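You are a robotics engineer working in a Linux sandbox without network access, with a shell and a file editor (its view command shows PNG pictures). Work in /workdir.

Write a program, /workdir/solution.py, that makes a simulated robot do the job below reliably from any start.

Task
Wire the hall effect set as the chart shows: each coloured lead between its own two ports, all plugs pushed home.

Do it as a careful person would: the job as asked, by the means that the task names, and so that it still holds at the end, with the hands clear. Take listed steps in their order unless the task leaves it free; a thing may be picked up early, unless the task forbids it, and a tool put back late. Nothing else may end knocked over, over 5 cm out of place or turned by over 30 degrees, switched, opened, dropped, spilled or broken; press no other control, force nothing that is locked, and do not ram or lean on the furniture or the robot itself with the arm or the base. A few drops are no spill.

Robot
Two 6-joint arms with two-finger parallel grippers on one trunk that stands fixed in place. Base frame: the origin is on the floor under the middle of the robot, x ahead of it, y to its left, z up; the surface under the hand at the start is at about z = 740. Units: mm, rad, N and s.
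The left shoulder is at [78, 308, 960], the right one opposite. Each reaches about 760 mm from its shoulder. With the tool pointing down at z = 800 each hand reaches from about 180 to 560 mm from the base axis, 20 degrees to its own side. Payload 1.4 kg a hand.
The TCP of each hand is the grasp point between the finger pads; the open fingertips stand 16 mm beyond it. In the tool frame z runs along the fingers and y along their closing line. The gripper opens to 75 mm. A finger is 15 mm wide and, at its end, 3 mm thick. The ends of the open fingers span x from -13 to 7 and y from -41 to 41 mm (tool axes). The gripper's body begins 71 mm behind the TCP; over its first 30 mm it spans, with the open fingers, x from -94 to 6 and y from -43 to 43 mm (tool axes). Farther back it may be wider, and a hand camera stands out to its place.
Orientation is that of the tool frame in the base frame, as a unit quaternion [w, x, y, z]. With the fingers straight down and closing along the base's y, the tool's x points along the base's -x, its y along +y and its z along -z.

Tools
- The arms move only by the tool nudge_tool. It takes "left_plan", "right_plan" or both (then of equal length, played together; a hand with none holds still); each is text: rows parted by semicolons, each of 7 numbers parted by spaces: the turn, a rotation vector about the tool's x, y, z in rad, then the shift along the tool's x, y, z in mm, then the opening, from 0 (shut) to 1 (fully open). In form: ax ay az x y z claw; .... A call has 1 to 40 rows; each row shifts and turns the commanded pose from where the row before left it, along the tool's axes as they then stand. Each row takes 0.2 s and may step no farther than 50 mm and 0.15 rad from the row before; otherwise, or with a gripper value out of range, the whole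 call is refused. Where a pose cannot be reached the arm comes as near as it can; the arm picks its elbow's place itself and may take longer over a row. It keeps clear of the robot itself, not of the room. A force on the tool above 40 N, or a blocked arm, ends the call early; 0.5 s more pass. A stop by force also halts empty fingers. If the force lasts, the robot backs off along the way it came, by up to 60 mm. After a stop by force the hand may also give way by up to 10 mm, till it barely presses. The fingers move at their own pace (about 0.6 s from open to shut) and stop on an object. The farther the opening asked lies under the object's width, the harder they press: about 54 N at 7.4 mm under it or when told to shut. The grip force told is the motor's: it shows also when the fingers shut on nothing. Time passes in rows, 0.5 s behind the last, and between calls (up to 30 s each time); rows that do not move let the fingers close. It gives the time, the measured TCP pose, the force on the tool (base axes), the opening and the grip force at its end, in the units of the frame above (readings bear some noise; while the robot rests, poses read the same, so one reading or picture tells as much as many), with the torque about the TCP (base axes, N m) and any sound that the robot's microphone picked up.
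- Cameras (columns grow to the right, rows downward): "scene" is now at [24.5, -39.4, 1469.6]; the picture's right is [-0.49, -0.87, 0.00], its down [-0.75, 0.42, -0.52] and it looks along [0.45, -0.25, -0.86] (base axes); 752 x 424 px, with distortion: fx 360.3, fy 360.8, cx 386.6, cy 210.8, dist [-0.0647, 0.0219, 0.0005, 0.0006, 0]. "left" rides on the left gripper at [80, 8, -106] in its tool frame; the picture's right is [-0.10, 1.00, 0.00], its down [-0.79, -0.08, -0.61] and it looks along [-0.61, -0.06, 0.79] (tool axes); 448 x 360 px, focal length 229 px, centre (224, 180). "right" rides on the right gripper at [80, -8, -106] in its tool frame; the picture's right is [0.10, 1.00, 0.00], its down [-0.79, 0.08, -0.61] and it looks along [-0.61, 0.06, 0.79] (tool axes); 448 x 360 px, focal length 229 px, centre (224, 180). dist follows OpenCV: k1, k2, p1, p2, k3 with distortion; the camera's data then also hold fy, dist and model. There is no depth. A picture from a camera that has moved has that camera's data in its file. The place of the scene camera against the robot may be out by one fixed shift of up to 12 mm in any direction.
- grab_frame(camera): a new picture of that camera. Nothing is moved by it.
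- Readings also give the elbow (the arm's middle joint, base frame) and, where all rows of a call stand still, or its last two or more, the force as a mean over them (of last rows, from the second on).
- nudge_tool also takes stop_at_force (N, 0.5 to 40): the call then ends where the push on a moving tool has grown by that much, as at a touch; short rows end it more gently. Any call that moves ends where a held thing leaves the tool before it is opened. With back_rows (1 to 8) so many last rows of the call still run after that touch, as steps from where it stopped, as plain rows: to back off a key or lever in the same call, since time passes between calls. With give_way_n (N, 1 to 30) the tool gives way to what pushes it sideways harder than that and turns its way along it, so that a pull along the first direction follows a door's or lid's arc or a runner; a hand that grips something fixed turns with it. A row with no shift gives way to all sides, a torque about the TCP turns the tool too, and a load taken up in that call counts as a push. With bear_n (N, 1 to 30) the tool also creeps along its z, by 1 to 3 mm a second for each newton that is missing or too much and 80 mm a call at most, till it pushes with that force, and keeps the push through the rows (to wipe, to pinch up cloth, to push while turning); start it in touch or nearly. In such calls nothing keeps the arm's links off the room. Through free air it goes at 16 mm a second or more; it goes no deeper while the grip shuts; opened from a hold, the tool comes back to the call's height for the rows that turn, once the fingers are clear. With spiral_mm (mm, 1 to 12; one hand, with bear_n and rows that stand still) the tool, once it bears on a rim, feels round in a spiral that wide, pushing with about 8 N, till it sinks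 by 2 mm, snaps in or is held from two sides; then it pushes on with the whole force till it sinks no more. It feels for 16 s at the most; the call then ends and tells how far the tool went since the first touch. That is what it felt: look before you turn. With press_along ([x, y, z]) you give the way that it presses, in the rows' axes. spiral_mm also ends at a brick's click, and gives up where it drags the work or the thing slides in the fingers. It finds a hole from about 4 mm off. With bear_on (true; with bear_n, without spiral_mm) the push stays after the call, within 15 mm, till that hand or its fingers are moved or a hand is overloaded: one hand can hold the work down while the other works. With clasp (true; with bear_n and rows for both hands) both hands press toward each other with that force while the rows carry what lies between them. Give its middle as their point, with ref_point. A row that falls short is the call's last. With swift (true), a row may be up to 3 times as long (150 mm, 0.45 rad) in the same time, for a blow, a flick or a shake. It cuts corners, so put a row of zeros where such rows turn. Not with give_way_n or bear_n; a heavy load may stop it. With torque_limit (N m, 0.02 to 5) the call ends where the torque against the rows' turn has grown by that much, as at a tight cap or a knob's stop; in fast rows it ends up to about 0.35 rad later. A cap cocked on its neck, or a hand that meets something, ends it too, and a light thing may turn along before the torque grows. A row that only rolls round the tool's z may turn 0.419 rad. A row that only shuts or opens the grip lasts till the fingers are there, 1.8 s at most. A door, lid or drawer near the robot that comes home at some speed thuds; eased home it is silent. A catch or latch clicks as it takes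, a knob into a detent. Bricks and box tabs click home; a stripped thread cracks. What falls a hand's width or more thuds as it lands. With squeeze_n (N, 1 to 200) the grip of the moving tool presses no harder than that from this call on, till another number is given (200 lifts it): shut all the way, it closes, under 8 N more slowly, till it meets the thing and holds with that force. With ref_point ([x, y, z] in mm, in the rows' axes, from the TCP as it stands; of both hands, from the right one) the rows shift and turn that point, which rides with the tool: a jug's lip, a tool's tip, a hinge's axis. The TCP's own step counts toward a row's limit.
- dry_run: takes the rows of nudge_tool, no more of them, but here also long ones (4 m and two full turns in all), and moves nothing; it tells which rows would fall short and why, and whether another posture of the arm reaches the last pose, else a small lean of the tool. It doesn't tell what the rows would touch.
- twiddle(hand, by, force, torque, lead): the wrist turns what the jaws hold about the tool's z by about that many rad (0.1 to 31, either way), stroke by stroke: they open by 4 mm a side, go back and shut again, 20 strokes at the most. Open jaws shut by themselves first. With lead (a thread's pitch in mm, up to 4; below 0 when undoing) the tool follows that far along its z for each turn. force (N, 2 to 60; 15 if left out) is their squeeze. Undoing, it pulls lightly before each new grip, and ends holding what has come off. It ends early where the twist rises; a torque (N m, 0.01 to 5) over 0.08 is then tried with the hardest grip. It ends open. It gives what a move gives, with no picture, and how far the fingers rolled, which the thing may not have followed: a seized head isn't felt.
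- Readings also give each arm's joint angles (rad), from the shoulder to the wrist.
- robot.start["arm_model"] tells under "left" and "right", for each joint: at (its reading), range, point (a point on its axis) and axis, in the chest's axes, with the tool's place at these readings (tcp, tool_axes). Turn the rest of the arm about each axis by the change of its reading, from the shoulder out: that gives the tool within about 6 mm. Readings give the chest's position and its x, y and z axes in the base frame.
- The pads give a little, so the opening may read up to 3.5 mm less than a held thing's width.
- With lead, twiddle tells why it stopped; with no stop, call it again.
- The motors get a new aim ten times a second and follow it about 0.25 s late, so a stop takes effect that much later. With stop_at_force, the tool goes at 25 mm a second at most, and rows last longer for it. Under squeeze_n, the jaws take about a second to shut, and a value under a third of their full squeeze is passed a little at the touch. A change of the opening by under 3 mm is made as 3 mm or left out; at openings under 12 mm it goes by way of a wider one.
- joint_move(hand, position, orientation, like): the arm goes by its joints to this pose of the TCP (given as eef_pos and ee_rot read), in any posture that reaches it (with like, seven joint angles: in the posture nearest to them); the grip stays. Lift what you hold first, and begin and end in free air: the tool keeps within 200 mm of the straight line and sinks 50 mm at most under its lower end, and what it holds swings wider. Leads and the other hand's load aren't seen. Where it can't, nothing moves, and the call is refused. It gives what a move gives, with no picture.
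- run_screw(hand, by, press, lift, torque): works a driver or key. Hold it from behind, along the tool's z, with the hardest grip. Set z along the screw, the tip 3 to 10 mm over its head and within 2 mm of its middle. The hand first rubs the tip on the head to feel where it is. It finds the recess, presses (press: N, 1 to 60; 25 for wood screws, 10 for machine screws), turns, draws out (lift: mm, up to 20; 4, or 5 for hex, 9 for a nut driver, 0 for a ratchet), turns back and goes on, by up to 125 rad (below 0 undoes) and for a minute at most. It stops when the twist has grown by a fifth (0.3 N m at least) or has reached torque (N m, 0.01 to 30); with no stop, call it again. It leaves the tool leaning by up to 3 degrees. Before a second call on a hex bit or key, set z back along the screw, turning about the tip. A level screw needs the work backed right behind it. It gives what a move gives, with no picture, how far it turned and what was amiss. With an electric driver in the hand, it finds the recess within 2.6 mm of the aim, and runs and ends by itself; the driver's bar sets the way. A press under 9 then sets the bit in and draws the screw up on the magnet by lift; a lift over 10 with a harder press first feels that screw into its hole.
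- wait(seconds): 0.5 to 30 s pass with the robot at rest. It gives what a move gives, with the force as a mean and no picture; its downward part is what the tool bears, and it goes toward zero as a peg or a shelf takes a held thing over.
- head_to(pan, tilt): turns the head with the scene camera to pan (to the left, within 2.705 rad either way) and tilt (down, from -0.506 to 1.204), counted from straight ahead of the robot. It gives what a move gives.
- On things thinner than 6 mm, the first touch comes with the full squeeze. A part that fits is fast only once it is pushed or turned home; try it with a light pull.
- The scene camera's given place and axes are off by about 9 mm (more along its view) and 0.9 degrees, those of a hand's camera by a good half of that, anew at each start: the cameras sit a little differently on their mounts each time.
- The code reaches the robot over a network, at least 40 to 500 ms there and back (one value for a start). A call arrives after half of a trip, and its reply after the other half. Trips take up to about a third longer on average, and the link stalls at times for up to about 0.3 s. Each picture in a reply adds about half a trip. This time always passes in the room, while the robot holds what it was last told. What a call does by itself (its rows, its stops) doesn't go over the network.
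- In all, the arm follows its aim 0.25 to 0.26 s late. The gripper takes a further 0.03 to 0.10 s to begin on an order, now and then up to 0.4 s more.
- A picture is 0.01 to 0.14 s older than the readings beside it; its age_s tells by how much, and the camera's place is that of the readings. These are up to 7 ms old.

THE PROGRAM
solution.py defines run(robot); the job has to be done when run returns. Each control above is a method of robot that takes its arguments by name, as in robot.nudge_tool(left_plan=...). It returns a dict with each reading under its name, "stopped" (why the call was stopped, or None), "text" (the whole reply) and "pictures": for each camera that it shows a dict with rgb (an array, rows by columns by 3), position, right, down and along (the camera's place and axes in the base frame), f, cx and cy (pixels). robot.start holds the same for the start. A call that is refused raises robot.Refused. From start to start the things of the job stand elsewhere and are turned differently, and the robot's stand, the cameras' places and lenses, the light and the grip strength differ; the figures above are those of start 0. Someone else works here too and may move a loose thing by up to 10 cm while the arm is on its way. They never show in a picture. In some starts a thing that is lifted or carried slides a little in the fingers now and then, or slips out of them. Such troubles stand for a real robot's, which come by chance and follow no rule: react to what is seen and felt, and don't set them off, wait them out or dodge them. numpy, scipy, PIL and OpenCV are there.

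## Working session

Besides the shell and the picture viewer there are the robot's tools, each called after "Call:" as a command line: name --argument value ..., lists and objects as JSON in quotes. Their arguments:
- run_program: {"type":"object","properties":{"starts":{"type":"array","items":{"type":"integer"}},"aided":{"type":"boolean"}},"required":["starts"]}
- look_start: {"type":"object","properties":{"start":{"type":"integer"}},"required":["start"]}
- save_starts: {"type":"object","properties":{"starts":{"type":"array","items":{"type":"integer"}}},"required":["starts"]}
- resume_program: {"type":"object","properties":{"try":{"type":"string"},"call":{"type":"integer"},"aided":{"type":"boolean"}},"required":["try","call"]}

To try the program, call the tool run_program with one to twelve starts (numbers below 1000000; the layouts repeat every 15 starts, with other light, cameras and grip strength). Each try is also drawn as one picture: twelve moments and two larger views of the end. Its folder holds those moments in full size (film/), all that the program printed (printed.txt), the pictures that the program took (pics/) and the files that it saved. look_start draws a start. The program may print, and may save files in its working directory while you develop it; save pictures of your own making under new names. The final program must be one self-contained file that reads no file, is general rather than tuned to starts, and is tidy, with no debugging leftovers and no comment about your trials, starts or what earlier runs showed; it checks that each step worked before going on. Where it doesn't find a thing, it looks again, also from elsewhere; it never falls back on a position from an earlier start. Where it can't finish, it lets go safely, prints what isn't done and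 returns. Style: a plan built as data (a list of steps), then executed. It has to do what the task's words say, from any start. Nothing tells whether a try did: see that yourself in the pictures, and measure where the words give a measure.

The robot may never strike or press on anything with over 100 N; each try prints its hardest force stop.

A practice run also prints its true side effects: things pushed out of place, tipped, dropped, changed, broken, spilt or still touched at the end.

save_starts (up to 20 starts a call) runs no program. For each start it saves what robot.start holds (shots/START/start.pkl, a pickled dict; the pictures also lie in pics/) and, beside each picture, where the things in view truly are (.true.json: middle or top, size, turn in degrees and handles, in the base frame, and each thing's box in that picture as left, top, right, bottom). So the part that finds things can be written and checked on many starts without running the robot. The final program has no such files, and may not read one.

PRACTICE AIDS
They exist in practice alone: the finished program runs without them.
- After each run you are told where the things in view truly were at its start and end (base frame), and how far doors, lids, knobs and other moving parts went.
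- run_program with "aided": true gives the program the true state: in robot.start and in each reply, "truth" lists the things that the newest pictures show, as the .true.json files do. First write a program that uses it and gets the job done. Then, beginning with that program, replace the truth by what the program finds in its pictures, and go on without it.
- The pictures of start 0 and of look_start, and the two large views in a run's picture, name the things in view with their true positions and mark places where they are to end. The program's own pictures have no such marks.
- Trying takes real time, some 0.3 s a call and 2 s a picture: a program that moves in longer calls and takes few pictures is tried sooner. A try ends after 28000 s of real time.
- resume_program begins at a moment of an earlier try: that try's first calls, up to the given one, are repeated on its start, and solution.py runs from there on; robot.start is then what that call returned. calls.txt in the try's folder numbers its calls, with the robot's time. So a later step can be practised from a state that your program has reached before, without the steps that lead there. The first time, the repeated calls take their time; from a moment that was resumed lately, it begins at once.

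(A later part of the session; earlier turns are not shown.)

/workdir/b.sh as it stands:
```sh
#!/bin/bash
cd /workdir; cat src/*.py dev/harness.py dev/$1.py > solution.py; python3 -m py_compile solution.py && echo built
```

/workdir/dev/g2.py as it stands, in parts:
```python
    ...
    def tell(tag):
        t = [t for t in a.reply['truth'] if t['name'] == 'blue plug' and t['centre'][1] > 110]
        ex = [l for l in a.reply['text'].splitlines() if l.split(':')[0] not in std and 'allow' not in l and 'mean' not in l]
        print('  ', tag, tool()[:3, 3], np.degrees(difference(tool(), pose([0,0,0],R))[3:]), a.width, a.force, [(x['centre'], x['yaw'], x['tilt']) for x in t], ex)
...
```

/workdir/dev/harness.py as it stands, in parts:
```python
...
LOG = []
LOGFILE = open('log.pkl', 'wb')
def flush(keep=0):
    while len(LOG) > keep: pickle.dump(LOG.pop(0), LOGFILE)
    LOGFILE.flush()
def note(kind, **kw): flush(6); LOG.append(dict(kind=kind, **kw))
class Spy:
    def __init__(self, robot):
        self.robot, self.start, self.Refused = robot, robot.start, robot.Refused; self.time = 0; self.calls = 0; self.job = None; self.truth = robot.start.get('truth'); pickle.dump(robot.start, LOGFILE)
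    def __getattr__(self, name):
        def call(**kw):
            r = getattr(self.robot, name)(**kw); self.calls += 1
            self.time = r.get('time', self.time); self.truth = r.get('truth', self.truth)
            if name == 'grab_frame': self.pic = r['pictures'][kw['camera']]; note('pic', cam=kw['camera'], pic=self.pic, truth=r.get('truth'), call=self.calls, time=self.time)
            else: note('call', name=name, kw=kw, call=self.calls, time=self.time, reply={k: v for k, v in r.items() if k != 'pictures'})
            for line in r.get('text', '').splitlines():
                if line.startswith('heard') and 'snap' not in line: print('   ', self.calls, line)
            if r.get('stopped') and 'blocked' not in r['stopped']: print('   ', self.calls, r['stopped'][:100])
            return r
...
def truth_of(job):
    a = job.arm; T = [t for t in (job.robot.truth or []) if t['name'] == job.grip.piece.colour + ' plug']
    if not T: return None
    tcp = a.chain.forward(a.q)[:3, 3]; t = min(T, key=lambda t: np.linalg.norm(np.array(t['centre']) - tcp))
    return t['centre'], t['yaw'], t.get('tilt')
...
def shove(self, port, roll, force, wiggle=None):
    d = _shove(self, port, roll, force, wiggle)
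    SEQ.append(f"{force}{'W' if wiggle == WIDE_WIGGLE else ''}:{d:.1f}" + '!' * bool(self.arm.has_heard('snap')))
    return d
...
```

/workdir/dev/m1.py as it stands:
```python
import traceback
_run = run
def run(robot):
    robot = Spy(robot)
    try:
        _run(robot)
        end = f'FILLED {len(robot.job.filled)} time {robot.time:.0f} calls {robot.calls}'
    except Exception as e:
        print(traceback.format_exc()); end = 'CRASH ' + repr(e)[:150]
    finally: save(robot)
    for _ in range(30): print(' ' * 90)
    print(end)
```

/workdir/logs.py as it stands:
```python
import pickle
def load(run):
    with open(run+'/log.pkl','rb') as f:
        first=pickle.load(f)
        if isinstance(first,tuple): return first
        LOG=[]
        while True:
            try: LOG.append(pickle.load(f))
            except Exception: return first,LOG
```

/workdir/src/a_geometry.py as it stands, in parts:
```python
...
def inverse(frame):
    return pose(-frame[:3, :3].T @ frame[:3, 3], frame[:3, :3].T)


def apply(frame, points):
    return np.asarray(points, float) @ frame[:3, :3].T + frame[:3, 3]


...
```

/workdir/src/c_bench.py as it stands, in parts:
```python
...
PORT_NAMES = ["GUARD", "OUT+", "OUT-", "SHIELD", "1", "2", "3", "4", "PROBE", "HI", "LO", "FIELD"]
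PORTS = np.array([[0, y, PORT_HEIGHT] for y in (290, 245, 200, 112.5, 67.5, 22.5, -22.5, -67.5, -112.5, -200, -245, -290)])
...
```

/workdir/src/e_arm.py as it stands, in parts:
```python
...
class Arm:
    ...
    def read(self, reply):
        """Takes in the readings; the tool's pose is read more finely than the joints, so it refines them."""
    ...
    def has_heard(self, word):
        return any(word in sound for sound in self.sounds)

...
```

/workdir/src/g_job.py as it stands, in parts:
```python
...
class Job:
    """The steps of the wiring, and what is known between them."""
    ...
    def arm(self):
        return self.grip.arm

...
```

```bash
cd /workdir; ls runs/022_start33; for k in 33 36 38; do echo == $k; grep -v '^ *$' runs/022_start$k/printed.txt | cut -c1-220 | grep -E 'try|home|pull|reseat|lead:' ; done
```

```text
calls.txt
film.png
printed.txt
solution.py
== 33
    try 1 #56 fit 0.62 pitch -0 pin [-0.1 -0.1 -0.3] sock 5 roll 0.0 touch [ 0.2  0.4 -3.6] ([527.0, 57.0, 772.0], -90.0, 89) 3:-0.8 11:-0.8 miss
    try 1 #63 fit 0.63 pitch 0 pin [-0.1 -0.8 -0. ] sock 4 roll 0.0 touch [ 1.2 -0.7  1.3] ([528.0, 56.0, 776.0], -89.0, 89) 3:3.4 11:4.7 13W:11.5 IN
    home 14:13.4 17:16.2 20:18.8! 20:18.2!
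    try OUT+ #93 fit 0.56 pitch -0 pin [-0.4 -0.2 -0.9] sock 2 roll 0.0 touch [1.8 0.1 0.1] ([529.0, 234.0, 776.0], -90.0, 90) 3:4.8 11:9.2 IN
    home 14:15.1! 17:14.3!
    try 3 #116 fit 0.55 pitch -1 pin [ 1.2 -0.5  0.2] sock 3 roll 0.0 touch [-1.5  2.1  0.4] ([527.0, -30.0, 776.0], -89.0, 89) 3:-2.2 11:-2.6 miss
    try 3 #123 fit 0.53 pitch -1 pin [0.6 0.2 0.5] sock 4 roll 0.0 touch [-1.3 -0.9 -0.6] ([528.0, -32.0, 775.0], -89.0, 89) 3:-2.1 11:-1.6 13W:13.3! IN
    home 14:13.5! 17:13.0!
    try OUT- #148 fit 0.58 pitch -1 pin [ 0.7  0.7 -1. ] sock 3 roll 0.0 touch [-0.9  1.2 -2.7] ([527.0, 190.0, 773.0], -91.0, 90) 3:-1.2 11:-2.0 miss
    try OUT- #155 fit 0.55 pitch -1 pin [ 0.7  0.1 -1. ] sock 3 roll 0.0 touch [0.2 0.8 1.4] ([528.0, 190.0, 777.0], -90.0, 91) 3:-0.2 11:6.8 IN
    home 14:14.1! 17:12.9!
    try SHIELD #181 fit 0.60 pitch 0 pin [-0.8  0.8  0.3] sock 2 roll 0.55 touch [0.9 0.7 1.2]  3:2.2 11:4.8 IN
    home 14:8.5 17:9.9 20:14.3! 20:16.5!
    try GUARD #208 fit 0.60 pitch -0 pin [-0.4 -0.2 -0.8] sock 0 roll 0.0 touch [ 2.8 -0.7 -0.3]  3:4.1 11:8.7 IN
    home 14:14.9! 17:14.7!
    try HI #231 fit 0.51 pitch -0 pin [-0.8  0.1  0.1] sock 4 roll 0.0 touch [-1.4 -1.7 -2.4] ([525.0, -211.0, 773.0], -91.0, 89) 3:0.2 11:8.7 IN
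    home 14:11.5 17:16.0! 20:15.9!
    try 2 #257 fit 0.57 pitch 0 pin [-0.  -0.1  0.2] sock 2 roll 0.2 touch [ 0.8 -2.8 -2.1] ([527.0, 10.0, 773.0], -90.0, 89) 3:0.4 11:0.4 miss
    try 2 #264 fit 0.57 pitch 0 pin [-0.   0.1  0.2] sock 2 roll 0.2 touch [1.1 1.2 0.1] ([527.0, 14.0, 776.0], -90.0, 89) 3:3.4 11:6.0 IN
    home 14:11.3 17:11.6 20:16.1! 20:16.8!
white lead: the white plug at -108, 30, turned -29 lies too close to another cord
white lead: the white plug at -108, 30, turned -29 lies too close to another cord
white lead: right arm: stopped in row 24 (right hand): the force on the tool passed its limit at 40 N (the readings are from after the stop); the commanded pose is now the measured one
white lead: the white plug at -117, 20, turned 149 lies too close to another cord
white lead: the white plug at -94, 10, turned -21 lies too close to another cord
    try PROBE #353 fit 0.57 pitch -1 pin [ 0.7  0.4 -0.9] sock 1 roll 0.0 touch [2.7 0.6 0.6] ([528.0, -122.0, 776.0], 90.0, 91) 3:4.2 11:9.9 IN
    home 14:16.6! 17:16.2!
    try FIELD #376 fit 0.52 pitch -1 pin [ 1.4 -0.2 -1.2] sock 0 roll 0.0 touch [ 3.1 -0.6  0.3] ([528.0, -300.0, 776.0], -90.0, 92) 3:3.1 11:6.3 IN
    home 14:11.6 17:12.6 20:12.4 22:12.5 24:15.8! 20:15.5!
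    try 4 #410 fit 0.58 pitch 1 pin [-1.5  0.1  0.8] sock 1 roll 0.4 touch [1.9 0.7 1.2] ([529.0, -77.0, 777.0], -90.0, 89) 3:2.7 11:9.8 IN
    home 14:14.8! 17:16.0!
    try LO #433 fit 0.55 pitch 0 pin [-1.1 -0.6 -0.3] sock 0 roll 0.0 touch [ 2.2 -0.7  1.2] ([528.0, -255.0, 778.0], -89.0, 89) 3:3.6 11:9.2 IN
    home 14:15.9! 17:15.7!
== 36
    try SHIELD #60 fit 0.62 pitch 1 pin [ 0.1 -0.2  0.7] sock 6 roll 0.0 touch [0.8 0.4 1.2]  3:3.3 11:9.3 IN
    home 14:14.8! 17:14.9!
    try GUARD #83 fit 0.54 pitch -0 pin [ 0.3 -0.8 -1.2] sock 1 roll 0.0 touch [ 1.2 -0.4 -1.7]  3:1.5 11:1.7 miss
    try GUARD #90 fit 0.57 pitch -0 pin [ 0.3 -0.8 -1.2] sock 1 roll 0.0 touch [ 1.6 -0.   0.2]  3:3.1 11:9.7 IN
    home 14:14.0 17:16.6! 20:16.7!
    try 3 #116 fit 0.57 pitch -1 pin [ 0.7 -0.1 -0.6] sock 4 roll 0.0 touch [2.7 0.7 0.6] ([480.0, -132.0, 776.0], -90.0, 91) 3:4.4 11:8.8 IN
    home 14:15.1! 17:14.7!
    try OUT- #139 fit 0.56 pitch -0 pin [ 0.7 -0.2 -0.5] sock 2 roll 0.2 touch [2.9 0.7 0.9] ([480.0, 90.0, 776.0], -90.0, 90) 3:3.9 11:9.8 IN
    home 14:10.8 17:11.4 20:15.5! 20:16.9!
    try PROBE #170 fit 0.56 pitch 0 pin [ 0.1 -0.1  0.5] sock 4 roll 0.0 touch [1.3 0.6 0.5] ([478.0, -222.0, 775.0], -90.0, 90) 3:2.9 11:7.3 IN
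    home 14:10.8 17:11.2 20:14.9! 20:15.0!
    try FIELD #198 fit 0.54 pitch -3 pin [ 0.6 -0.2 -1.9] sock 2 roll 0.0 touch [ 3.1 -0.5  0.4] ([477.0, -400.0, 776.0], 91.0, 93) 3:3.5 11:10.1 IN
    home 14:13.5 17:17.7! 20:17.5!
    try OUT+ #227 fit 0.55 pitch -1 pin [-0.  -0.1 -0.7] sock 1 roll 0.0 touch [2.5 0.5 1.9] ([480.0, 135.0, 777.0], -90.0, 89) 3:2.7 11:7.6 IN
    home 14:10.7 17:14.1! 20:13.7!
    try 1 #252 fit 0.62 pitch 1 pin [-0.8 -0.8  0.5] sock 1 roll 0.0 touch [ 0.9 -1.   3.4] ([477.0, -43.0, 778.0], 90.0, 89) 3:0.7 11:9.6 IN
    home 14:11.1 17:11.1 20:16.0! 20:16.2!
yellow lead: the yellow plug at -127, -115, turned 7 lies too close to another cord
    try HI #303 fit 0.49 pitch -3 pin [ 0.1 -0.8 -1.2] sock 2 roll 0.0 touch [ 1.2  0.5 -1.3] ([477.0, -308.0, 774.0], -89.0, 89) 3:0.9 11:0.5 miss
    try HI #310 fit 0.50 pitch -2 pin [ 0.2 -0.8 -0.6] sock 2 roll 0.0 touch [ 1.8 -0.1  0.6] ([478.0, -309.0, 776.0], -89.0, 88) 3:3.5 11:8.7 IN
    home 14:12.0 17:15.8! 20:15.6!
    try 2 #336 fit 0.57 pitch 1 pin [-0.1  0.1  0.6] sock 1 roll 0.0 touch [3.9 0.4 1.1] ([480.0, -87.0, 777.0], -90.0, 89) 3:4.7 11:10.0 IN
    home 14:16.4! 17:16.2!
    try 4 #362 fit 0.58 pitch 0 pin [-0.6 -1.   0.7] sock 1 roll 0.55 touch [-1.2 -4.2  2.9] ([477.0, -181.0, 777.0], -90.0, 89) 3:-1.1 11:0.2 13W:-2.0 miss
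    try 4 #371 fit 0.57 pitch -0 pin [ 0.1 -1.   0.1] sock 1 roll 0.55 touch [ 1.3 -0.2  1.2] ([479.0, -177.0, 776.0], -89.0, 90) 3:3.1 11:9.6 IN
    home 14:9.9 17:10.1 20:10.8 22:14.4! 20:17.9!
    try LO #400 fit 0.55 pitch 2 pin [-1.2 -0.7  0.2] sock 0 roll 0.0 touch [ 2.6 -0.4  1.8] ([477.0, -355.0, 779.0], -89.0, 90) 3:2.1 11:1.6 miss
    try LO #407 fit 0.55 pitch 1 pin [-1.3 -0.6 -0.2] sock 0 roll 0.0 touch [ 3.   0.1 -1.9] ([477.0, -355.0, 775.0], -89.0, 91) 3:6.8 11:12.1 IN
    home 14:15.2! 17:15.6!
== 38
    try OUT+ #56 fit 0.54 pitch -0 pin [ 0.5  0.1 -0.8] sock 3 roll 0.0 touch [-0.5  0.5 -2.1] ([525.0, 185.0, 773.0], -90.0, 90) 3:0.4 11:-0.3 miss
    try OUT+ #63 fit 0.54 pitch -0 pin [-0.1 -0.1 -0.5] sock 3 roll 0.0 touch [ 0.6 -0.3  0.3] ([528.0, 184.0, 775.0], -90.0, 90) 3:2.9 11:7.9 IN
    home 14:14.7! 17:13.8!
    try 1 #86 fit 0.64 pitch 0 pin [-0.  -0.8  0.2] sock 5 roll 0.0 touch [ 1.7 -0.2  1. ] ([528.0, 8.0, 776.0], -89.0, 89) 3:3.3 11:5.0 13W:10.8 IN
    home 14:11.2 17:11.7 20:15.0! 20:15.1!
    try 3 #115 fit 0.50 pitch -1 pin [ 0.5  0.1 -1.1] sock 4 roll 0.0 touch [ 0.1 -0.8 -2.5] ([527.0, -84.0, 773.0], -90.0, 90) 3:-0.8 11:-1.0 miss
    try 3 #122 fit 0.52 pitch -0 pin [-0.1 -0.1 -0.3] sock 4 roll 0.0 touch [-0.4 -1.7 -0.6] ([527.0, -84.0, 774.0], -90.0, 89) 3:2.1 11:4.3 13W:10.0 IN
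    home 14:10.1 17:10.6 20:14.4! 20:15.2!
    try OUT- #151 fit 0.50 pitch -0 pin [ 0.7 -0.4 -0.2] sock 3 roll 0.55 touch [0.2 0.4 1. ] ([529.0, 140.0, 776.0], -90.0, 89) 3:0.5 11:7.9 IN
    home 14:13.9! 17:16.2!
    try SHIELD #177 fit 0.60 pitch -0 pin [-0.1  0.1 -0.1] sock 2 roll 0.55 touch [2.6 0.3 1.7]  3:2.8 11:5.3 IN
    home 14:9.7 17:10.1 20:11.2 22:13.9! 20:17.3!
    try GUARD #247 fit 0.48 pitch -12 pin [-1.2  0.4 -5.7] sock 0 roll 0.0 touch [ 1.8 -1.  -1.4]  3:3.8 11:5.1 13W:11.8 IN
    home 14:12.0 17:12.6 20:14.4 22:16.0! 20:14.2!
    try 4 #281 fit 0.57 pitch -0 pin [-0.7 -0.4  0.3] sock 5 roll 0.55 touch [ 1.  -0.1  1.8] ([529.0, -128.0, 776.0], -90.0, 89) 3:2.6 11:5.0 13W:9.7 IN
    home 14:10.3 17:10.5 20:14.7! 20:16.6!
    try LO #310 fit 0.54 pitch -0 pin [-0.5  0.2 -1.1] sock 2 roll 0.0 touch [ 1.8  1.  -1.7] ([527.0, -305.0, 775.0], -90.0, 91) 3:4.4 11:7.0 IN
    home 14:11.7 17:12.1 20:12.6 22:12.8 24:12.9 UNSEATED
    pull -3:12.6 STAYS ([537.0, -305.0, 776.0], -90.0, 90)
blue lead: the plug stands in port LO short of home
[626 #329] reseat 10
    home 14:12.4 17:12.8 20:13.4 22:13.5 24:13.3 UNSEATED
    pull -7:-46.6 OUT ([478.0, -304.0, 749.0], -92.0, 77)
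    try LO #349 fit 0.54 pitch -0 pin [-0.8  0.1 -1.6] sock 2 roll 0.0 touch [ 2.5 -0.5 -0.6] ([527.0, -305.0, 776.0], -91.0, 90) 3:4.5 11:7.1 IN
    home 14:11.9 17:12.5 20:13.0 22:13.0 24:14.8 UNSEATED
    pull -3:15.8 STAYS ([541.0, -305.0, 776.0], -90.0, 90)
blue lead: the plug stands in port LO short of home
[710 #368] reseat 10
    home 14:11.6! 17:11.8!
    try PROBE #410 fit 0.60 pitch 0 pin [-0.6  0.5  0.7] sock 3 roll 0.0 touch [-0.1  0.5  0.1] ([528.0, -172.0, 775.0], -91.0, 90) 3:-0.5 11:-0.3 miss
    try PROBE #417 fit 0.65 pitch -1 pin [0.3 0.4 0.1] sock 3 roll 0.0 touch [-0.2 -1.5 -3.6] ([527.0, -173.0, 771.0], -91.0, 91) 3:-0.7 11:-0.7 miss
    try PROBE #424 fit 0.64 pitch -0 pin [ 1.6  0.7 -0.4] sock 3 roll 0.0 touch [ 1.6 -1.4  0.5] ([528.0, -174.0, 776.0], -91.0, 91) 3:3.3 11:9.7 IN
    home 14:11.9 17:15.9! 20:15.7!
    try FIELD #450 fit 0.46 pitch -1 pin [ 1.6  0.6 -0.8] sock 1 roll 0.0 touch [ 1.7 -0.6 -0.6] ([527.0, -351.0, 775.0], 90.0, 92) 3:3.3 11:9.9 IN
    home 14:11.8 17:13.3 20:16.2! 20:16.3!
    try HI #481 fit 0.50 pitch -0 pin [ 0.2 -0.2  0.4] sock 0 roll 0.0 touch [ 1.3 -0.2  0.4] ([529.0, -260.0, 776.0], -90.0, 90) 3:3.3 11:8.6 IN
    home 14:10.5 17:14.2! 20:15.2!
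    try 2 #521 fit 0.53 pitch 1 pin [ 0.4 -0.1  1.7] sock 0 roll 0.0 touch [ 2.3 -0.2  2.5] ([530.0, -38.0, 777.0], -90.0, 88) 3:3.5 11:9.0 IN
    home 14:14.4! 17:15.0!
```

```bash
cd /workdir; for k in 30 31 32 33 34 35 36 37 38 39; do grep -h '    home' runs/022_start$k/printed.txt | cut -c10-100 | tr '\n' '|'; echo; echo; done; cat dev/resume.py replay.py dev/x1.py; df -h /workdir /tmp | cat
```

```text
14:15.0! 17:14.3!|14:10.1 17:14.2! 20:13.0!|14:15.5! 17:15.4!|14:12.2 17:15.8! 20:15.0!|14:12.4 17:16.6! 20:15.7!|14:16.6! 17:16.0!|14:17.5! 17:17.3!|14:14.6! 17:14.7!|14:10.3 17:10.5 20:10.7 22:11.0 24:15.1! 20:14.5!|14:13.3 17:17.3! 20:17.4!|14:14.8! 17:14.3!|14:11.6 17:15.4! 20:15.6!|

14:14.8! 17:15.0!|14:10.7 17:10.9 20:11.1 22:15.3! 20:15.3!|14:12.4 17:14.2! 20:15.2!|14:11.9 17:12.4 20:12.5 22:12.8 24:16.4! 20:16.3!|14:12.7 17:13.8 20:18.1! 20:18.1!|14:13.0 17:13.4 20:17.6! 20:17.3!|14:14.7! 17:16.8!|14:11.5 17:11.8 20:12.1 22:15.9! 20:16.1!|14:15.4! 17:15.2!|14:16.6! 17:16.7!|14:16.8! 17:16.8!|14:14.4! 17:16.7!|

14:7.9 17:8.3 20:12.3! 20:12.1!|14:12.7! 17:11.2!|14:-4.2 17:-3.7 20:-3.7 22:-3.3 24:-3.6 UNSEATED|14:10.4 17:14.7! 20:13.6!|14:15.1! 17:14.3!|14:11.4 17:15.4! 20:14.3!|14:10.6 17:11.5 20:12.7 22:15.7! 20:14.5!|14:15.1! 17:14.4!|14:15.2! 17:15.1!|14:14.6! 17:16.1!|14:9.5 17:10.2 20:10.5 22:10.9 24:11.0 UNSEATED|14:9.6 17:9.9 20:10.0 22:13.7! 20:12.6!|14:14.5! 17:16.8!|14:11.1 17:13.1 20:15.1! 20:14.0!|

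14:13.4 17:16.2 20:18.8! 20:18.2!|14:15.1! 17:14.3!|14:13.5! 17:13.0!|14:14.1! 17:12.9!|14:8.5 17:9.9 20:14.3! 20:16.5!|14:14.9! 17:14.7!|14:11.5 17:16.0! 20:15.9!|14:11.3 17:11.6 20:16.1! 20:16.8!|14:16.6! 17:16.2!|14:11.6 17:12.6 20:12.4 22:12.5 24:15.8! 20:15.5!|14:14.8! 17:16.0!|14:15.9! 17:15.7!|

14:14.8! 17:14.9!|14:17.1! 17:16.8!|14:11.1 17:11.7 20:15.0! 20:15.0!|14:11.5 17:15.3! 20:14.9!|14:11.1 17:11.5 20:15.3! 20:15.3!|14:14.6 17:14.7 20:15.0 22:19.1! 20:19.1!|14:10.1 17:10.6 20:14.2! 20:17.1!|14:11.6 17:12.2 20:12.6 22:16.4! 20:16.1!|14:15.4 17:18.1! 20:17.9!|14:14.9! 17:15.0!|14:13.3 17:12.1 20:12.4 22:13.1 24:13.1 UNSEATED|14:14.6 17:17.2! 20:17.1!|

14:15.2! 17:14.9!|14:11.1 17:11.6 20:15.2! 20:14.8!|14:11.4 17:11.7 20:15.6! 20:14.6!|14:11.4 17:12.1 20:16.4! 20:17.7!|14:10.4 17:13.8! 20:13.8!|14:16.3 17:18.9! 20:18.6!|14:15.6! 17:15.6!|14:14.4! 17:16.7!|14:3.0 17:3.5 20:4.4 22:5.9! 20:6.7!|14:12.5 17:16.8! 20:15.7!|14:15.6! 17:15.5!|14:11.0 17:14.8! 20:14.4!|

14:14.8! 17:14.9!|14:14.0 17:16.6! 20:16.7!|14:15.1! 17:14.7!|14:10.8 17:11.4 20:15.5! 20:16.9!|14:10.8 17:11.2 20:14.9! 20:15.0!|14:13.5 17:17.7! 20:17.5!|14:10.7 17:14.1! 20:13.7!|14:11.1 17:11.1 20:16.0! 20:16.2!|14:12.0 17:15.8! 20:15.6!|14:16.4! 17:16.2!|14:9.9 17:10.1 20:10.8 22:14.4! 20:17.9!|14:15.2! 17:15.6!|

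14:15.6! 17:15.6!|14:11.2 17:15.3! 20:14.6!|14:15.4! 17:16.0!|14:15.7! 17:15.9!|14:16.0! 17:15.8!|14:16.2! 17:17.9!|14:11.0 17:11.6 20:15.8! 20:15.4!|14:16.5! 17:16.5!|14:9.5 17:10.3 20:14.1! 20:13.9!|14:10.2 17:11.0 20:15.1! 20:16.1!|14:12.2! 17:14.4!|14:11.0 17:11.5 20:11.6 22:15.6! 20:15.5!|

14:14.7! 17:13.8!|14:11.2 17:11.7 20:15.0! 20:15.1!|14:10.1 17:10.6 20:14.4! 20:15.2!|14:13.9! 17:16.2!|14:9.7 17:10.1 20:11.2 22:13.9! 20:17.3!|14:12.0 17:12.6 20:14.4 22:16.0! 20:14.2!|14:10.3 17:10.5 20:14.7! 20:16.6!|14:11.7 17:12.1 20:12.6 22:12.8 24:12.9 UNSEATED|14:12.4 17:12.8 20:13.4 22:13.5 24:13.3 UNSEATED|14:11.9 17:12.5 20:13.0 22:13.0 24:14.8 UNSEATED|14:11.6! 17:11.8!|14:11.9 17:15.9! 20:15.7!|14:11.8 17:13.3 20:16.2! 20:16.3!|14:10.5 17:14.2! 20:15.2!|14:14.4! 17:15.0!|

14:11.1 17:11.5 20:15.3! 20:14.5!|14:13.4 17:16.3! 20:16.5!|14:16.1! 17:15.8!|14:16.4! 17:18.3!|14:14.2 17:16.6! 20:16.1!|14:17.1! 17:16.3!|14:11.7 17:15.8! 20:15.8!|14:13.3! 17:12.6!|14:15.1! 17:14.8!|14:10.8 17:14.6! 20:16.2!|14:12.3 17:12.7 20:12.7 22:16.5! 20:15.6!|14:11.4 17:15.4! 20:14.9!|

import base64, zlib, io, traceback
class _U(pickle.Unpickler):
    def find_class(self, module, name):
        return globals()[name] if module == '__main__' else super().find_class(module, name)
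def resumed(robot):
    job = _U(io.BytesIO(zlib.decompress(base64.b64decode(STATE)))).load()
    job.robot = robot = Spy(robot); robot.job = job
    for a in job.arms: a.robot = robot
    job.__dict__.setdefault('standing', {})
    return job
def show(job, tag=''):
    r, s = job.arm.reply, job.arm.side
    print(tag, r[s + '_eef_pos'], 'F', r[s + '_force'], 'M', r[s + '_moment'], 'w', r[s + '_grip_width'], truth_of(job), (r.get('stopped') or '')[11:60], *job.arm.sounds)
def run(robot):
    job = resumed(robot)
    try: experiment(job)
    except Exception: print(traceback.format_exc())
    flush()
# replay.py RUN(017_24) CALL [srcdir] : replays a logged try offline and writes the job's state at that call to states/RUN_CALL.py
import glob,pickle,sys,os,base64,zlib
from logs import load
run_name,upto=sys.argv[1],int(sys.argv[2])
src=sys.argv[3] if len(sys.argv)>3 else '/tmp/src_'+run_name.split('_')[0]
for _f in sorted(glob.glob(src+'/*.py')): exec(compile(open(_f).read(),_f,'exec'))
st,LOG=load('runs/'+run_name.replace('_','_start'))
calls=[l for l in LOG if l['kind'] in('call','pic')]
class Done(BaseException): pass
class Fake:
    class Refused(Exception): pass
    start=st; n=0
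    def __getattr__(self,name):
        def call(**kw):
            if self.n>=upto: raise Done()
            l=calls[self.n]
            if name!=l.get('name','grab_frame'):
                print('mismatch at',self.n+1,name,l.get('name')); raise self.Refused('x')
            self.n+=1
            if l['kind']=='pic': return dict(pictures={l['cam']:l['pic']},text='')
            return l['reply']
        return call
JOBS=[]
_init=Job.__init__
def init(self,robot): _init(self,robot); JOBS.append(self)
Job.__init__=init
try: run(Fake())
except Done: pass
job=JOBS[0]; job.robot=None; job.seen=None
for a in job.arms: a.robot=None
os.makedirs('states',exist_ok=True)
open(f'states/{run_name}_{upto}.py','w').write('STATE = '+repr(base64.b64encode(zlib.compress(pickle.dumps(job))).decode())+'\n')
print(job.filled, job.grip and job.grip.piece, job.grip and job.arm.side)
def experiment(job):
    port, roll, arm = 2, 0.0, job.arm
    job.standing[port] = (job.grip, roll)
    try: job.seat(port, (3,))
    except Trouble as t: print(t); job.recover()
    job.wire(job.order.index('black'))
    job.standing[8] = (Grip(job.arms[1], Plug('white', [-100, 0, 5.5], 0), 0.5), 0.0)
    job.wire(job.order.index('white'))
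    job.park(); job.report()
Filesystem      Size  Used Avail Use% Mounted on
/dev/vda        252G  1.9G   80G   3% /
/dev/vda        252G  1.9G   80G   3% /
```

```bash
cd /workdir; python3 - <<'E'
s=open('dev/harness.py').read()
s=s.replace("""LOGFILE = open('log.pkl', 'wb')
def flush(keep=0):
    while len(LOG) > keep: pickle.dump(LOG.pop(0), LOGFILE)
    LOGFILE.flush()
""","""FILES = [open('log.pkl', 'wb')]
def flush(keep=0):
    while len(LOG) > keep:
        if FILES[-1].tell() > 25e6: FILES[-1].close(); FILES.append(open(f'log{len(FILES)}.pkl', 'wb'))
        pickle.dump(LOG.pop(0), FILES[-1])
    FILES[-1].flush()
HOME = {}
def watch(spy):
    job = JOBS[-1] if JOBS else None
    if not (job and job.bench is not None and spy.truth): return
    for t in spy.truth:
        if not t['name'].endswith(' plug'): continue
        p = apply(inverse(job.bench), t['centre'])
        for port, colour in job.filled.items():
            if t['name'].startswith(colour) and abs(p[1] - PORTS[port, 1]) < 22 and abs(p[2] - 35) < 12 and p[0] > -50:
                if HOME.get(port) != t['centre'][0]:
                    if port in HOME or t['centre'][0] % 50 != 43: print(f'    MOVED #{spy.calls} {colour} {PORT_NAMES[port]} {HOME.get(port)} -> {t["centre"]}')
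                    HOME[port] = t['centre'][0]
JOBS = []
_init = Job.__init__
def init(self, robot): _init(self, robot); JOBS.append(self)
Job.__init__ = init
""")
s=s.replace("pickle.dump(robot.start, LOGFILE)","pickle.dump(robot.start, FILES[0])")
s=s.replace("            for line in r.get('text', '').splitlines():","            watch(self)\n            for line in r.get('text', '').splitlines():")
s=s.replace("""+ '!' * bool(self.arm.has_heard('snap')))""","""+ '!' * bool(self.arm.has_heard('snap')) + (f"({(truth_of(self)[0][0] - 18) % 50 - 25:.0f})" if truth_of(self) else ''))""")
open('dev/harness.py','w').write(s)
open('logs.py','w').write('''import pickle,glob
def load(run):
    items=[]
    for name in sorted(glob.glob(run+'/log*.pkl'),key=lambda n:(len(n),n)):
        with open(name,'rb') as f:
            while True:
                try: items.append(pickle.load(f))
                except Exception: break
    if isinstance(items[0],tuple): return items[0]
    return items[0],items[1:]
''')
s=open('dev/m1.py').read()
s=s.replace("for _ in range(30): print(' ' * 90)","for _ in range(30): print(' ' * 90)")
E
./b.sh m1; rm -rf /tmp/src_023; cp -r src /tmp/src_023; mkdir -p keep; cp -r src keep/src_022
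```

```text
built
```

Call:
run_program --starts '[33,34,36,38,32,35]' --aided true

```text
start 33: the program ran to its end; ended at 720 s after 429 calls; force stops 0; side effects: none; picture: runs/023_start33/film.png
truly, at the start (base frame, mm): blue lead middle [238.0, 185.0, 741.0]; blue plug middle [329.0, 267.0, 745.0], turned -68.0 degrees; blue plug middle [360.0, 189.0, 745.0], turned -68.0 degrees; red lead middle [347.0, 86.0, 743.0]; red plug middle [460.0, 133.0, 745.0], turned -88.0 degrees; red plug middle [463.0, 48.0, 745.0], turned -88.0 degrees; white lead middle [318.0, -42.0, 743.0]; white plug middle [436.0, 4.0, 745.0], turned -85.0 degrees; white plug middle [428.0, -80.0, 745.0], turned -87.0 degrees; black lead middle [357.0, -64.0, 743.0]; black plug middle [478.0, -45.0, 745.0], turned -102.0 degrees; black plug middle [459.0, -129.0, 745.0], turned -98.0 degrees; yellow lead middle [329.0, -241.0, 743.0]; yellow plug middle [440.0, -190.0, 745.0], turned -86.0 degrees; yellow plug middle [447.0, -275.0, 745.0], turned -86.0 degrees; green lead middle [337.0, -288.0, 743.0]
truly, at the end (base frame, mm): blue lead middle [458.0, -175.0, 764.0]; blue plug middle [543.0, -255.0, 776.0], turned -90.0 degrees; blue plug middle [543.0, -78.0, 776.0], turned -90.0 degrees; red lead middle [437.0, 147.0, 757.0]; red plug middle [543.0, 235.0, 776.0], turned -90.0 degrees; red plug middle [543.0, 57.0, 776.0], turned -90.0 degrees; white lead middle [438.0, -220.0, 760.0]; white plug middle [543.0, -300.0, 776.0], turned 90.0 degrees; white plug middle [543.0, -123.0, 776.0], turned 90.0 degrees; black lead middle [453.0, 73.0, 768.0]; black plug middle [543.0, -33.0, 776.0], turned -90.0 degrees; black plug middle [543.0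, 190.0, 776.0], turned -90.0 degrees; yellow lead middle [467.0, -99.0, 762.0]; yellow plug middle [543.0, -210.0, 776.0], turned -90.0 degrees; yellow plug middle [543.0, 12.0, 776.0], turned -90.0 degrees; green lead middle [458.0, 200.0, 765.0]
             
                                                                                          
                                                                                          
                                                                                          
                                                                                          
                                                                                          
                                                                                          
                                                                                          
                                                                                          
                                                                                          
                                                                                          
                                                                                          
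                                                                                          
                                                                                          
                                                                                          
                                                                                          
                                                                                          
                                                                                          
                                                                                          
                                                                                          
                                                                                          
                                                                                          
                                                                                          
                                                                                          
                                                                                          
                                                                                          
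                                                                                          
                                                                                          
FILLED 12 time 720 calls 429

start 34: the program ran to its end; ended at 1254 s after 777 calls; force stops 1, the hardest at 40 N; side effects: none; picture: runs/023_start34/film.png
truly, at the start (base frame, mm): blue lead middle [286.0, 178.0, 743.0]; blue plug middle [386.0, 239.0, 745.0], turned -79.0 degrees; blue plug middle [413.0, 157.0, 745.0], turned -83.0 degrees; red lead middle [288.0, 158.0, 743.0]; red plug middle [407.0, 188.0, 745.0], turned -96.0 degrees; red plug middle [397.0, 104.0, 745.0], turned -97.0 degrees; white lead middle [302.0, -41.0, 743.0]; white plug middle [379.0, 54.0, 745.0], turned -59.0 degrees; white plug middle [422.0, -20.0, 745.0], turned -59.0 degrees; black lead middle [303.0, -154.0, 743.0]; black plug middle [411.0, -97.0, 745.0], turned -83.0 degrees; black plug middle [422.0, -182.0, 745.0], turned -84.0 degrees; yellow lead middle [254.0, -212.0, 744.0]; yellow plug middle [376.0, -225.0, 745.0], turned -115.0 degrees; yellow plug middle [338.0, -301.0, 745.0], turned -117.0 degrees; green lead middle [310.0, -406.0, 743.0]
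truly, at the end (base frame, mm): blue lead middle [428.0, -239.0, 763.0]; blue plug middle [493.0, -128.0, 776.0], turned 90.0 degrees; blue plug middle [493.0, -305.0, 776.0], turned 91.0 degrees; red lead middle [387.0, 98.0, 758.0]; red plug middle [493.0, 185.0, 776.0], turned -90.0 degrees; red plug middle [493.0, 7.0, 776.0], turned -90.0 degrees; white lead middle [387.0, -261.0, 759.0]; white plug middle [493.0, -350.0, 776.0], turned 90.0 degrees; white plug middle [493.0, -173.0, 776.0], turned 90.0 degrees; black lead middle [394.0, 24.0, 762.0]; black plug middle [493.0, 140.0, 776.0], turned -90.0 degrees; black plug middle [493.0, -83.0, 776.0], turned -90.0 degrees; yellow lead middle [391.0, -149.0, 765.0]; yellow plug middle [493.0, -38.0, 776.0], turned -90.0 degrees; yellow plug middle [493.0, -260.0, 776.0], turned -90.0 degrees; green lead middle [408.0, 132.0, 763.0]
            
                                                                                          
                                                                                          
                                                                                          
                                                                                          
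                                                                                          
                                                                                          
                                                                                          
                                                                                          
                                                                                          
                                                                                          
                                                                                          
                                                                                          
                                                                                          
                                                                                          
                                                                                          
                                                                                          
                                                                                          
                                                                                          
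                                                                                          
                                                                                          
                                                                                          
                                                                                          
                                                                                          
                                                                                          
                                                                                          
                                                                                          
                                                                                          
FILLED 12 time 1254 calls 777

start 36: the program ran to its end; ended at 843 s after 483 calls; force stops 2, the hardest at 40 N; side effects: none; picture: runs/023_start36/film.png
truly, at the start (base frame, mm): blue lead middle [305.0, 314.0, 741.0]; blue plug middle [425.0, 287.0, 745.0], turned -124.0 degrees; blue plug middle [379.0, 218.0, 745.0], turned -120.0 degrees; red lead middle [329.0, 182.0, 743.0]; red plug middle [451.0, 176.0, 745.0], turned -112.0 degrees; red plug middle [417.0, 98.0, 745.0], turned -113.0 degrees; white lead middle [322.0, 11.0, 743.0]; white plug middle [441.0, 38.0, 745.0], turned -97.0 degrees; white plug middle [430.0, -46.0, 745.0], turned -97.0 degrees; black lead middle [316.0, -164.0, 743.0]; black plug middle [432.0, -124.0, 745.0], turned -91.0 degrees; black plug middle [430.0, -209.0, 745.0], turned -91.0 degrees; yellow lead middle [273.0, -330.0, 743.0]; yellow plug middle [390.0, -293.0, 745.0], turned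 -93.0 degrees; yellow plug middle [386.0, -378.0, 745.0], turned -93.0 degrees; green lead middle [363.0, -535.0, 743.0]
truly, at the end (base frame, mm): blue lead middle [398.0, -269.0, 764.0]; blue plug middle [493.0, -355.0, 776.0], turned -91.0 degrees; blue plug middle [493.0, -178.0, 776.0], turned -90.0 degrees; red lead middle [388.0, 41.0, 767.0]; red plug middle [493.0, -43.0, 776.0], turned 90.0 degrees; red plug middle [493.0, 135.0, 776.0], turned -90.0 degrees; white lead middle [393.0, -306.0, 763.0]; white plug middle [493.0, -400.0, 776.0], turned 90.0 degrees; white plug middle [493.0, -223.0, 776.0], turned -90.0 degrees; black lead middle [396.0, -19.0, 766.0]; black plug middle [493.0, -133.0, 776.0], turned -90.0 degrees; black plug middle [493.0, 90.0, 776.0], turned 89.0 degrees; yellow lead middle [400.0, -201.0, 769.0]; yellow plug middle [493.0, -310.0, 776.0], turned 89.0 degrees; yellow plug middle [493.0, -88.0, 776.0], turned 90.0 degrees; green lead middle [406.0, 99.0, 763.0]
             
                                                                                          
                                                                                          
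                                                                                          
                                                                                          
                                                                                          
                                                                                          
                                                                                          
                                                                                          
                                                                                          
                                                                                          
                                                                                          
                                                                                          
                                                                                          
                                                                                          
                                                                                          
                                                                                          
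                                                                                          
                                                                                          
                                                                                          
                                                                                          
                                                                                          
                                                                                          
                                                                                          
                                                                                          
                                                                                          
                                                                                          
                                                                                          
FILLED 12 time 843 calls 483

start 38: the program ran to its end; ended at 1205 s after 618 calls; force stops 3, the hardest at 41 N; side effects: none; picture: runs/023_start38/film.png
truly, at the start (base frame, mm): blue lead middle [336.0, 244.0, 744.0]; blue plug middle [427.0, 331.0, 745.0], turned -65.0 degrees; blue plug middle [455.0, 248.0, 746.0], turned -64.0 degrees; red lead middle [386.0, 180.0, 743.0]; red plug middle [508.0, 211.0, 745.0], turned -94.0 degrees; red plug middle [492.0, 128.0, 745.0], turned -95.0 degrees; white lead middle [354.0, 108.0, 743.0]; white plug middle [471.0, 74.0, 745.0], turned -125.0 degrees; white plug middle [422.0, 6.0, 745.0], turned -126.0 degrees; black lead middle [379.0, -113.0, 743.0]; black plug middle [492.0, -65.0, 745.0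], turned -87.0 degrees; black plug middle [496.0, -150.0, 745.0], turned -87.0 degrees; yellow lead middle [261.0, -199.0, 743.0]; yellow plug middle [372.0, -146.0, 746.0], turned -86.0 degrees; yellow plug middle [378.0, -235.0, 745.0], turned -86.0 degrees; green lead middle [319.0, -302.0, 743.0]
truly, at the end (base frame, mm): blue lead middle [514.0, -231.0, 761.0]; blue plug middle [543.0, -128.0, 776.0], turned -90.0 degrees; blue plug middle [543.0, -305.0, 776.0], turned -90.0 degrees; red lead middle [437.0, 102.0, 759.0]; red plug middle [543.0, 185.0, 776.0], turned -90.0 degrees; red plug middle [543.0, 7.0, 776.0], turned -90.0 degrees; white lead middle [439.0, -250.0, 756.0]; white plug middle [542.0, -173.0, 776.0], turned 90.0 degrees; white plug middle [543.0, -350.0, 776.0], turned -90.0 degrees; black lead middle [464.0, 34.0, 764.0]; black plug middle [543.0, -83.0, 776.0], turned -90.0 degrees; black plug middle [543.0, 140.0, 776.0], turned -90.0 degrees; yellow lead middle [472.0, -173.0, 768.0]; yellow plug middle [543.0, -260.0, 776.0], turned -90.0 degrees; yellow plug middle [543.0, -38.0, 776.0], turned -90.0 degrees; green lead middle [484.0, 140.0, 771.0]
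            
                                                                                          
                                                                                          
                                                                                          
                                                                                          
                                                                                          
                                                                                          
                                                                                          
                                                                                          
                                                                                          
                                                                                          
                                                                                          
                                                                                          
                                                                                          
                                                                                          
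                                                                                          
                                                                                          
                                                                                          
                                                                                          
                                                                                          
                                                                                          
                                                                                          
                                                                                          
                                                                                          
                                                                                          
                                                                                          
                                                                                          
                                                                                          
FILLED 12 time 1204 calls 618

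start 32: the program ran to its end; ended at 740 s after 421 calls; force stops 1, the hardest at 40 N; side effects: none; picture: runs/023_start32/film.png
truly, at the start (base frame, mm): blue lead middle [269.0, 215.0, 742.0]; blue plug middle [370.0, 283.0, 745.0], turned -77.0 degrees; blue plug middle [390.0, 200.0, 745.0], turned -77.0 degrees; red lead middle [337.0, 72.0, 743.0]; red plug middle [436.0, 144.0, 745.0], turned -72.0 degrees; red plug middle [459.0, 64.0, 745.0], turned -79.0 degrees; white lead middle [366.0, 59.0, 743.0]; white plug middle [481.0, 103.0, 745.0], turned -90.0 degrees; white plug middle [480.0, 17.0, 745.0], turned -85.0 degrees; black lead middle [385.0, -69.0, 743.0]; black plug middle [494.0, -15.0, 745.0], turned -84.0 degrees; black plug middle [503.0, -99.0, 745.0], turned -84.0 degrees; yellow lead middle [309.0, -154.0, 743.0]; yellow plug middle [431.0, -154.0, 745.0], turned -110.0 degrees; yellow plug middle [402.0, -233.0, 745.0], turned -110.0 degrees; green lead middle [321.0, -292.0, 743.0]
truly, at the end (base frame, mm): blue lead middle [482.0, -207.0, 769.0]; blue plug middle [543.0, -78.0, 776.0], turned -90.0 degrees; blue plug middle [543.0, -255.0, 776.0], turned -90.0 degrees; red lead middle [461.0, 155.0, 772.0]; red plug middle [543.0, 57.0, 776.0], turned -90.0 degrees; red plug middle [543.0, 235.0, 776.0], turned -90.0 degrees; white lead middle [507.0, -234.0, 757.0]; white plug middle [543.0, -123.0, 776.0], turned -90.0 degrees; white plug middle [543.0, -300.0, 775.0], turned -90.0 degrees; black lead middle [460.0, 67.0, 769.0]; black plug middle [543.0, -33.0, 776.0], turned -90.0 degrees; black plug middle [543.0, 190.0, 776.0], turned -90.0 degrees; yellow lead middle [443.0, -96.0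, 759.0]; yellow plug middle [543.0, 12.0, 776.0], turned -90.0 degrees; yellow plug middle [543.0, -210.0, 776.0], turned -90.0 degrees; green lead middle [476.0, 190.0, 770.0]
             
                                                                                          
                                                                                          
                                                                                          
                                                                                          
                                                                                          
                                                                                          
                                                                                          
                                                                                          
                                                                                          
                                                                                          
                                                                                          
                                                                                          
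                                                                                          
                                                                                          
                                                                                          
                                                                                          
                                                                                          
                                                                                          
                                                                                          
                                                                                          
                                                                                          
                                                                                          
                                                                                          
                                                                                          
                                                                                          
                                                                                          
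                                                                                          
FILLED 12 time 739 calls 421

start 35: the program ran to its end; ended at 854 s after 499 calls; force stops 1, the hardest at 40 N; side effects: none; picture: runs/023_start35/film.png
truly, at the start (base frame, mm): blue lead middle [289.0, 232.0, 743.0]; blue plug middle [400.0, 283.0, 745.0], turned -86.0 degrees; blue plug middle [406.0, 198.0, 745.0], turned -86.0 degrees; red lead middle [384.0, 87.0, 743.0]; red plug middle [494.0, 139.0, 745.0], turned -85.0 degrees; red plug middle [501.0, 54.0, 745.0], turned -85.0 degrees; white lead middle [329.0, -9.0, 743.0]; white plug middle [447.0, 21.0, 745.0], turned -96.0 degrees; white plug middle [438.0, -63.0, 745.0], turned -96.0 degrees; black lead middle [368.0, -184.0, 743.0]; black plug middle [487.0, -153.0, 745.0], turned -96.0 degrees; black plug middle [478.0, -239.0, 745.0], turned -96.0 degrees; yellow lead middle [283.0, -214.0, 743.0]; yellow plug middle [404.0, -196.0, 745.0], turned -102.0 degrees; yellow plug middle [386.0, -279.0, 745.0], turned -102.0 degrees; green lead middle [331.0, -481.0, 743.0]
truly, at the end (base frame, mm): blue lead middle [457.0, -254.0, 767.0]; blue plug middle [543.0, -178.0, 776.0], turned 93.0 degrees; blue plug middle [543.0, -355.0, 776.0], turned 90.0 degrees; red lead middle [437.0, 48.0, 756.0]; red plug middle [543.0, 135.0, 776.0], turned -90.0 degrees; red plug middle [543.0, -43.0, 776.0], turned -90.0 degrees; white lead middle [436.0, -309.0, 761.0]; white plug middle [543.0, -223.0, 776.0], turned -90.0 degrees; white plug middle [543.0, -400.0, 776.0], turned -90.0 degrees; black lead middle [452.0, -29.0, 766.0]; black plug middle [543.0, -133.0, 776.0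], turned -90.0 degrees; black plug middle [543.0, 90.0, 776.0], turned -90.0 degrees; yellow lead middle [441.0, -205.0, 768.0]; yellow plug middle [543.0, -88.0, 776.0], turned -89.0 degrees; yellow plug middle [543.0, -310.0, 776.0], turned -90.0 degrees; green lead middle [452.0, 97.0, 773.0]
             
                                                                                          
                                                                                          
                                                                                          
                                                                                          
                                                                                          
                                                                                          
                                                                                          
                                                                                          
                                                                                          
                                                                                          
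                                                                                          
                                                                                          
                                                                                          
                                                                                          
                                                                                          
                                                                                          
                                                                                          
                                                                                          
                                                                                          
                                                                                          
                                                                                          
                                                                                          
                                                                                          
                                                                                          
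                                                                                          
                                                                                          
                                                                                          
FILLED 12 time 853 calls 499
```

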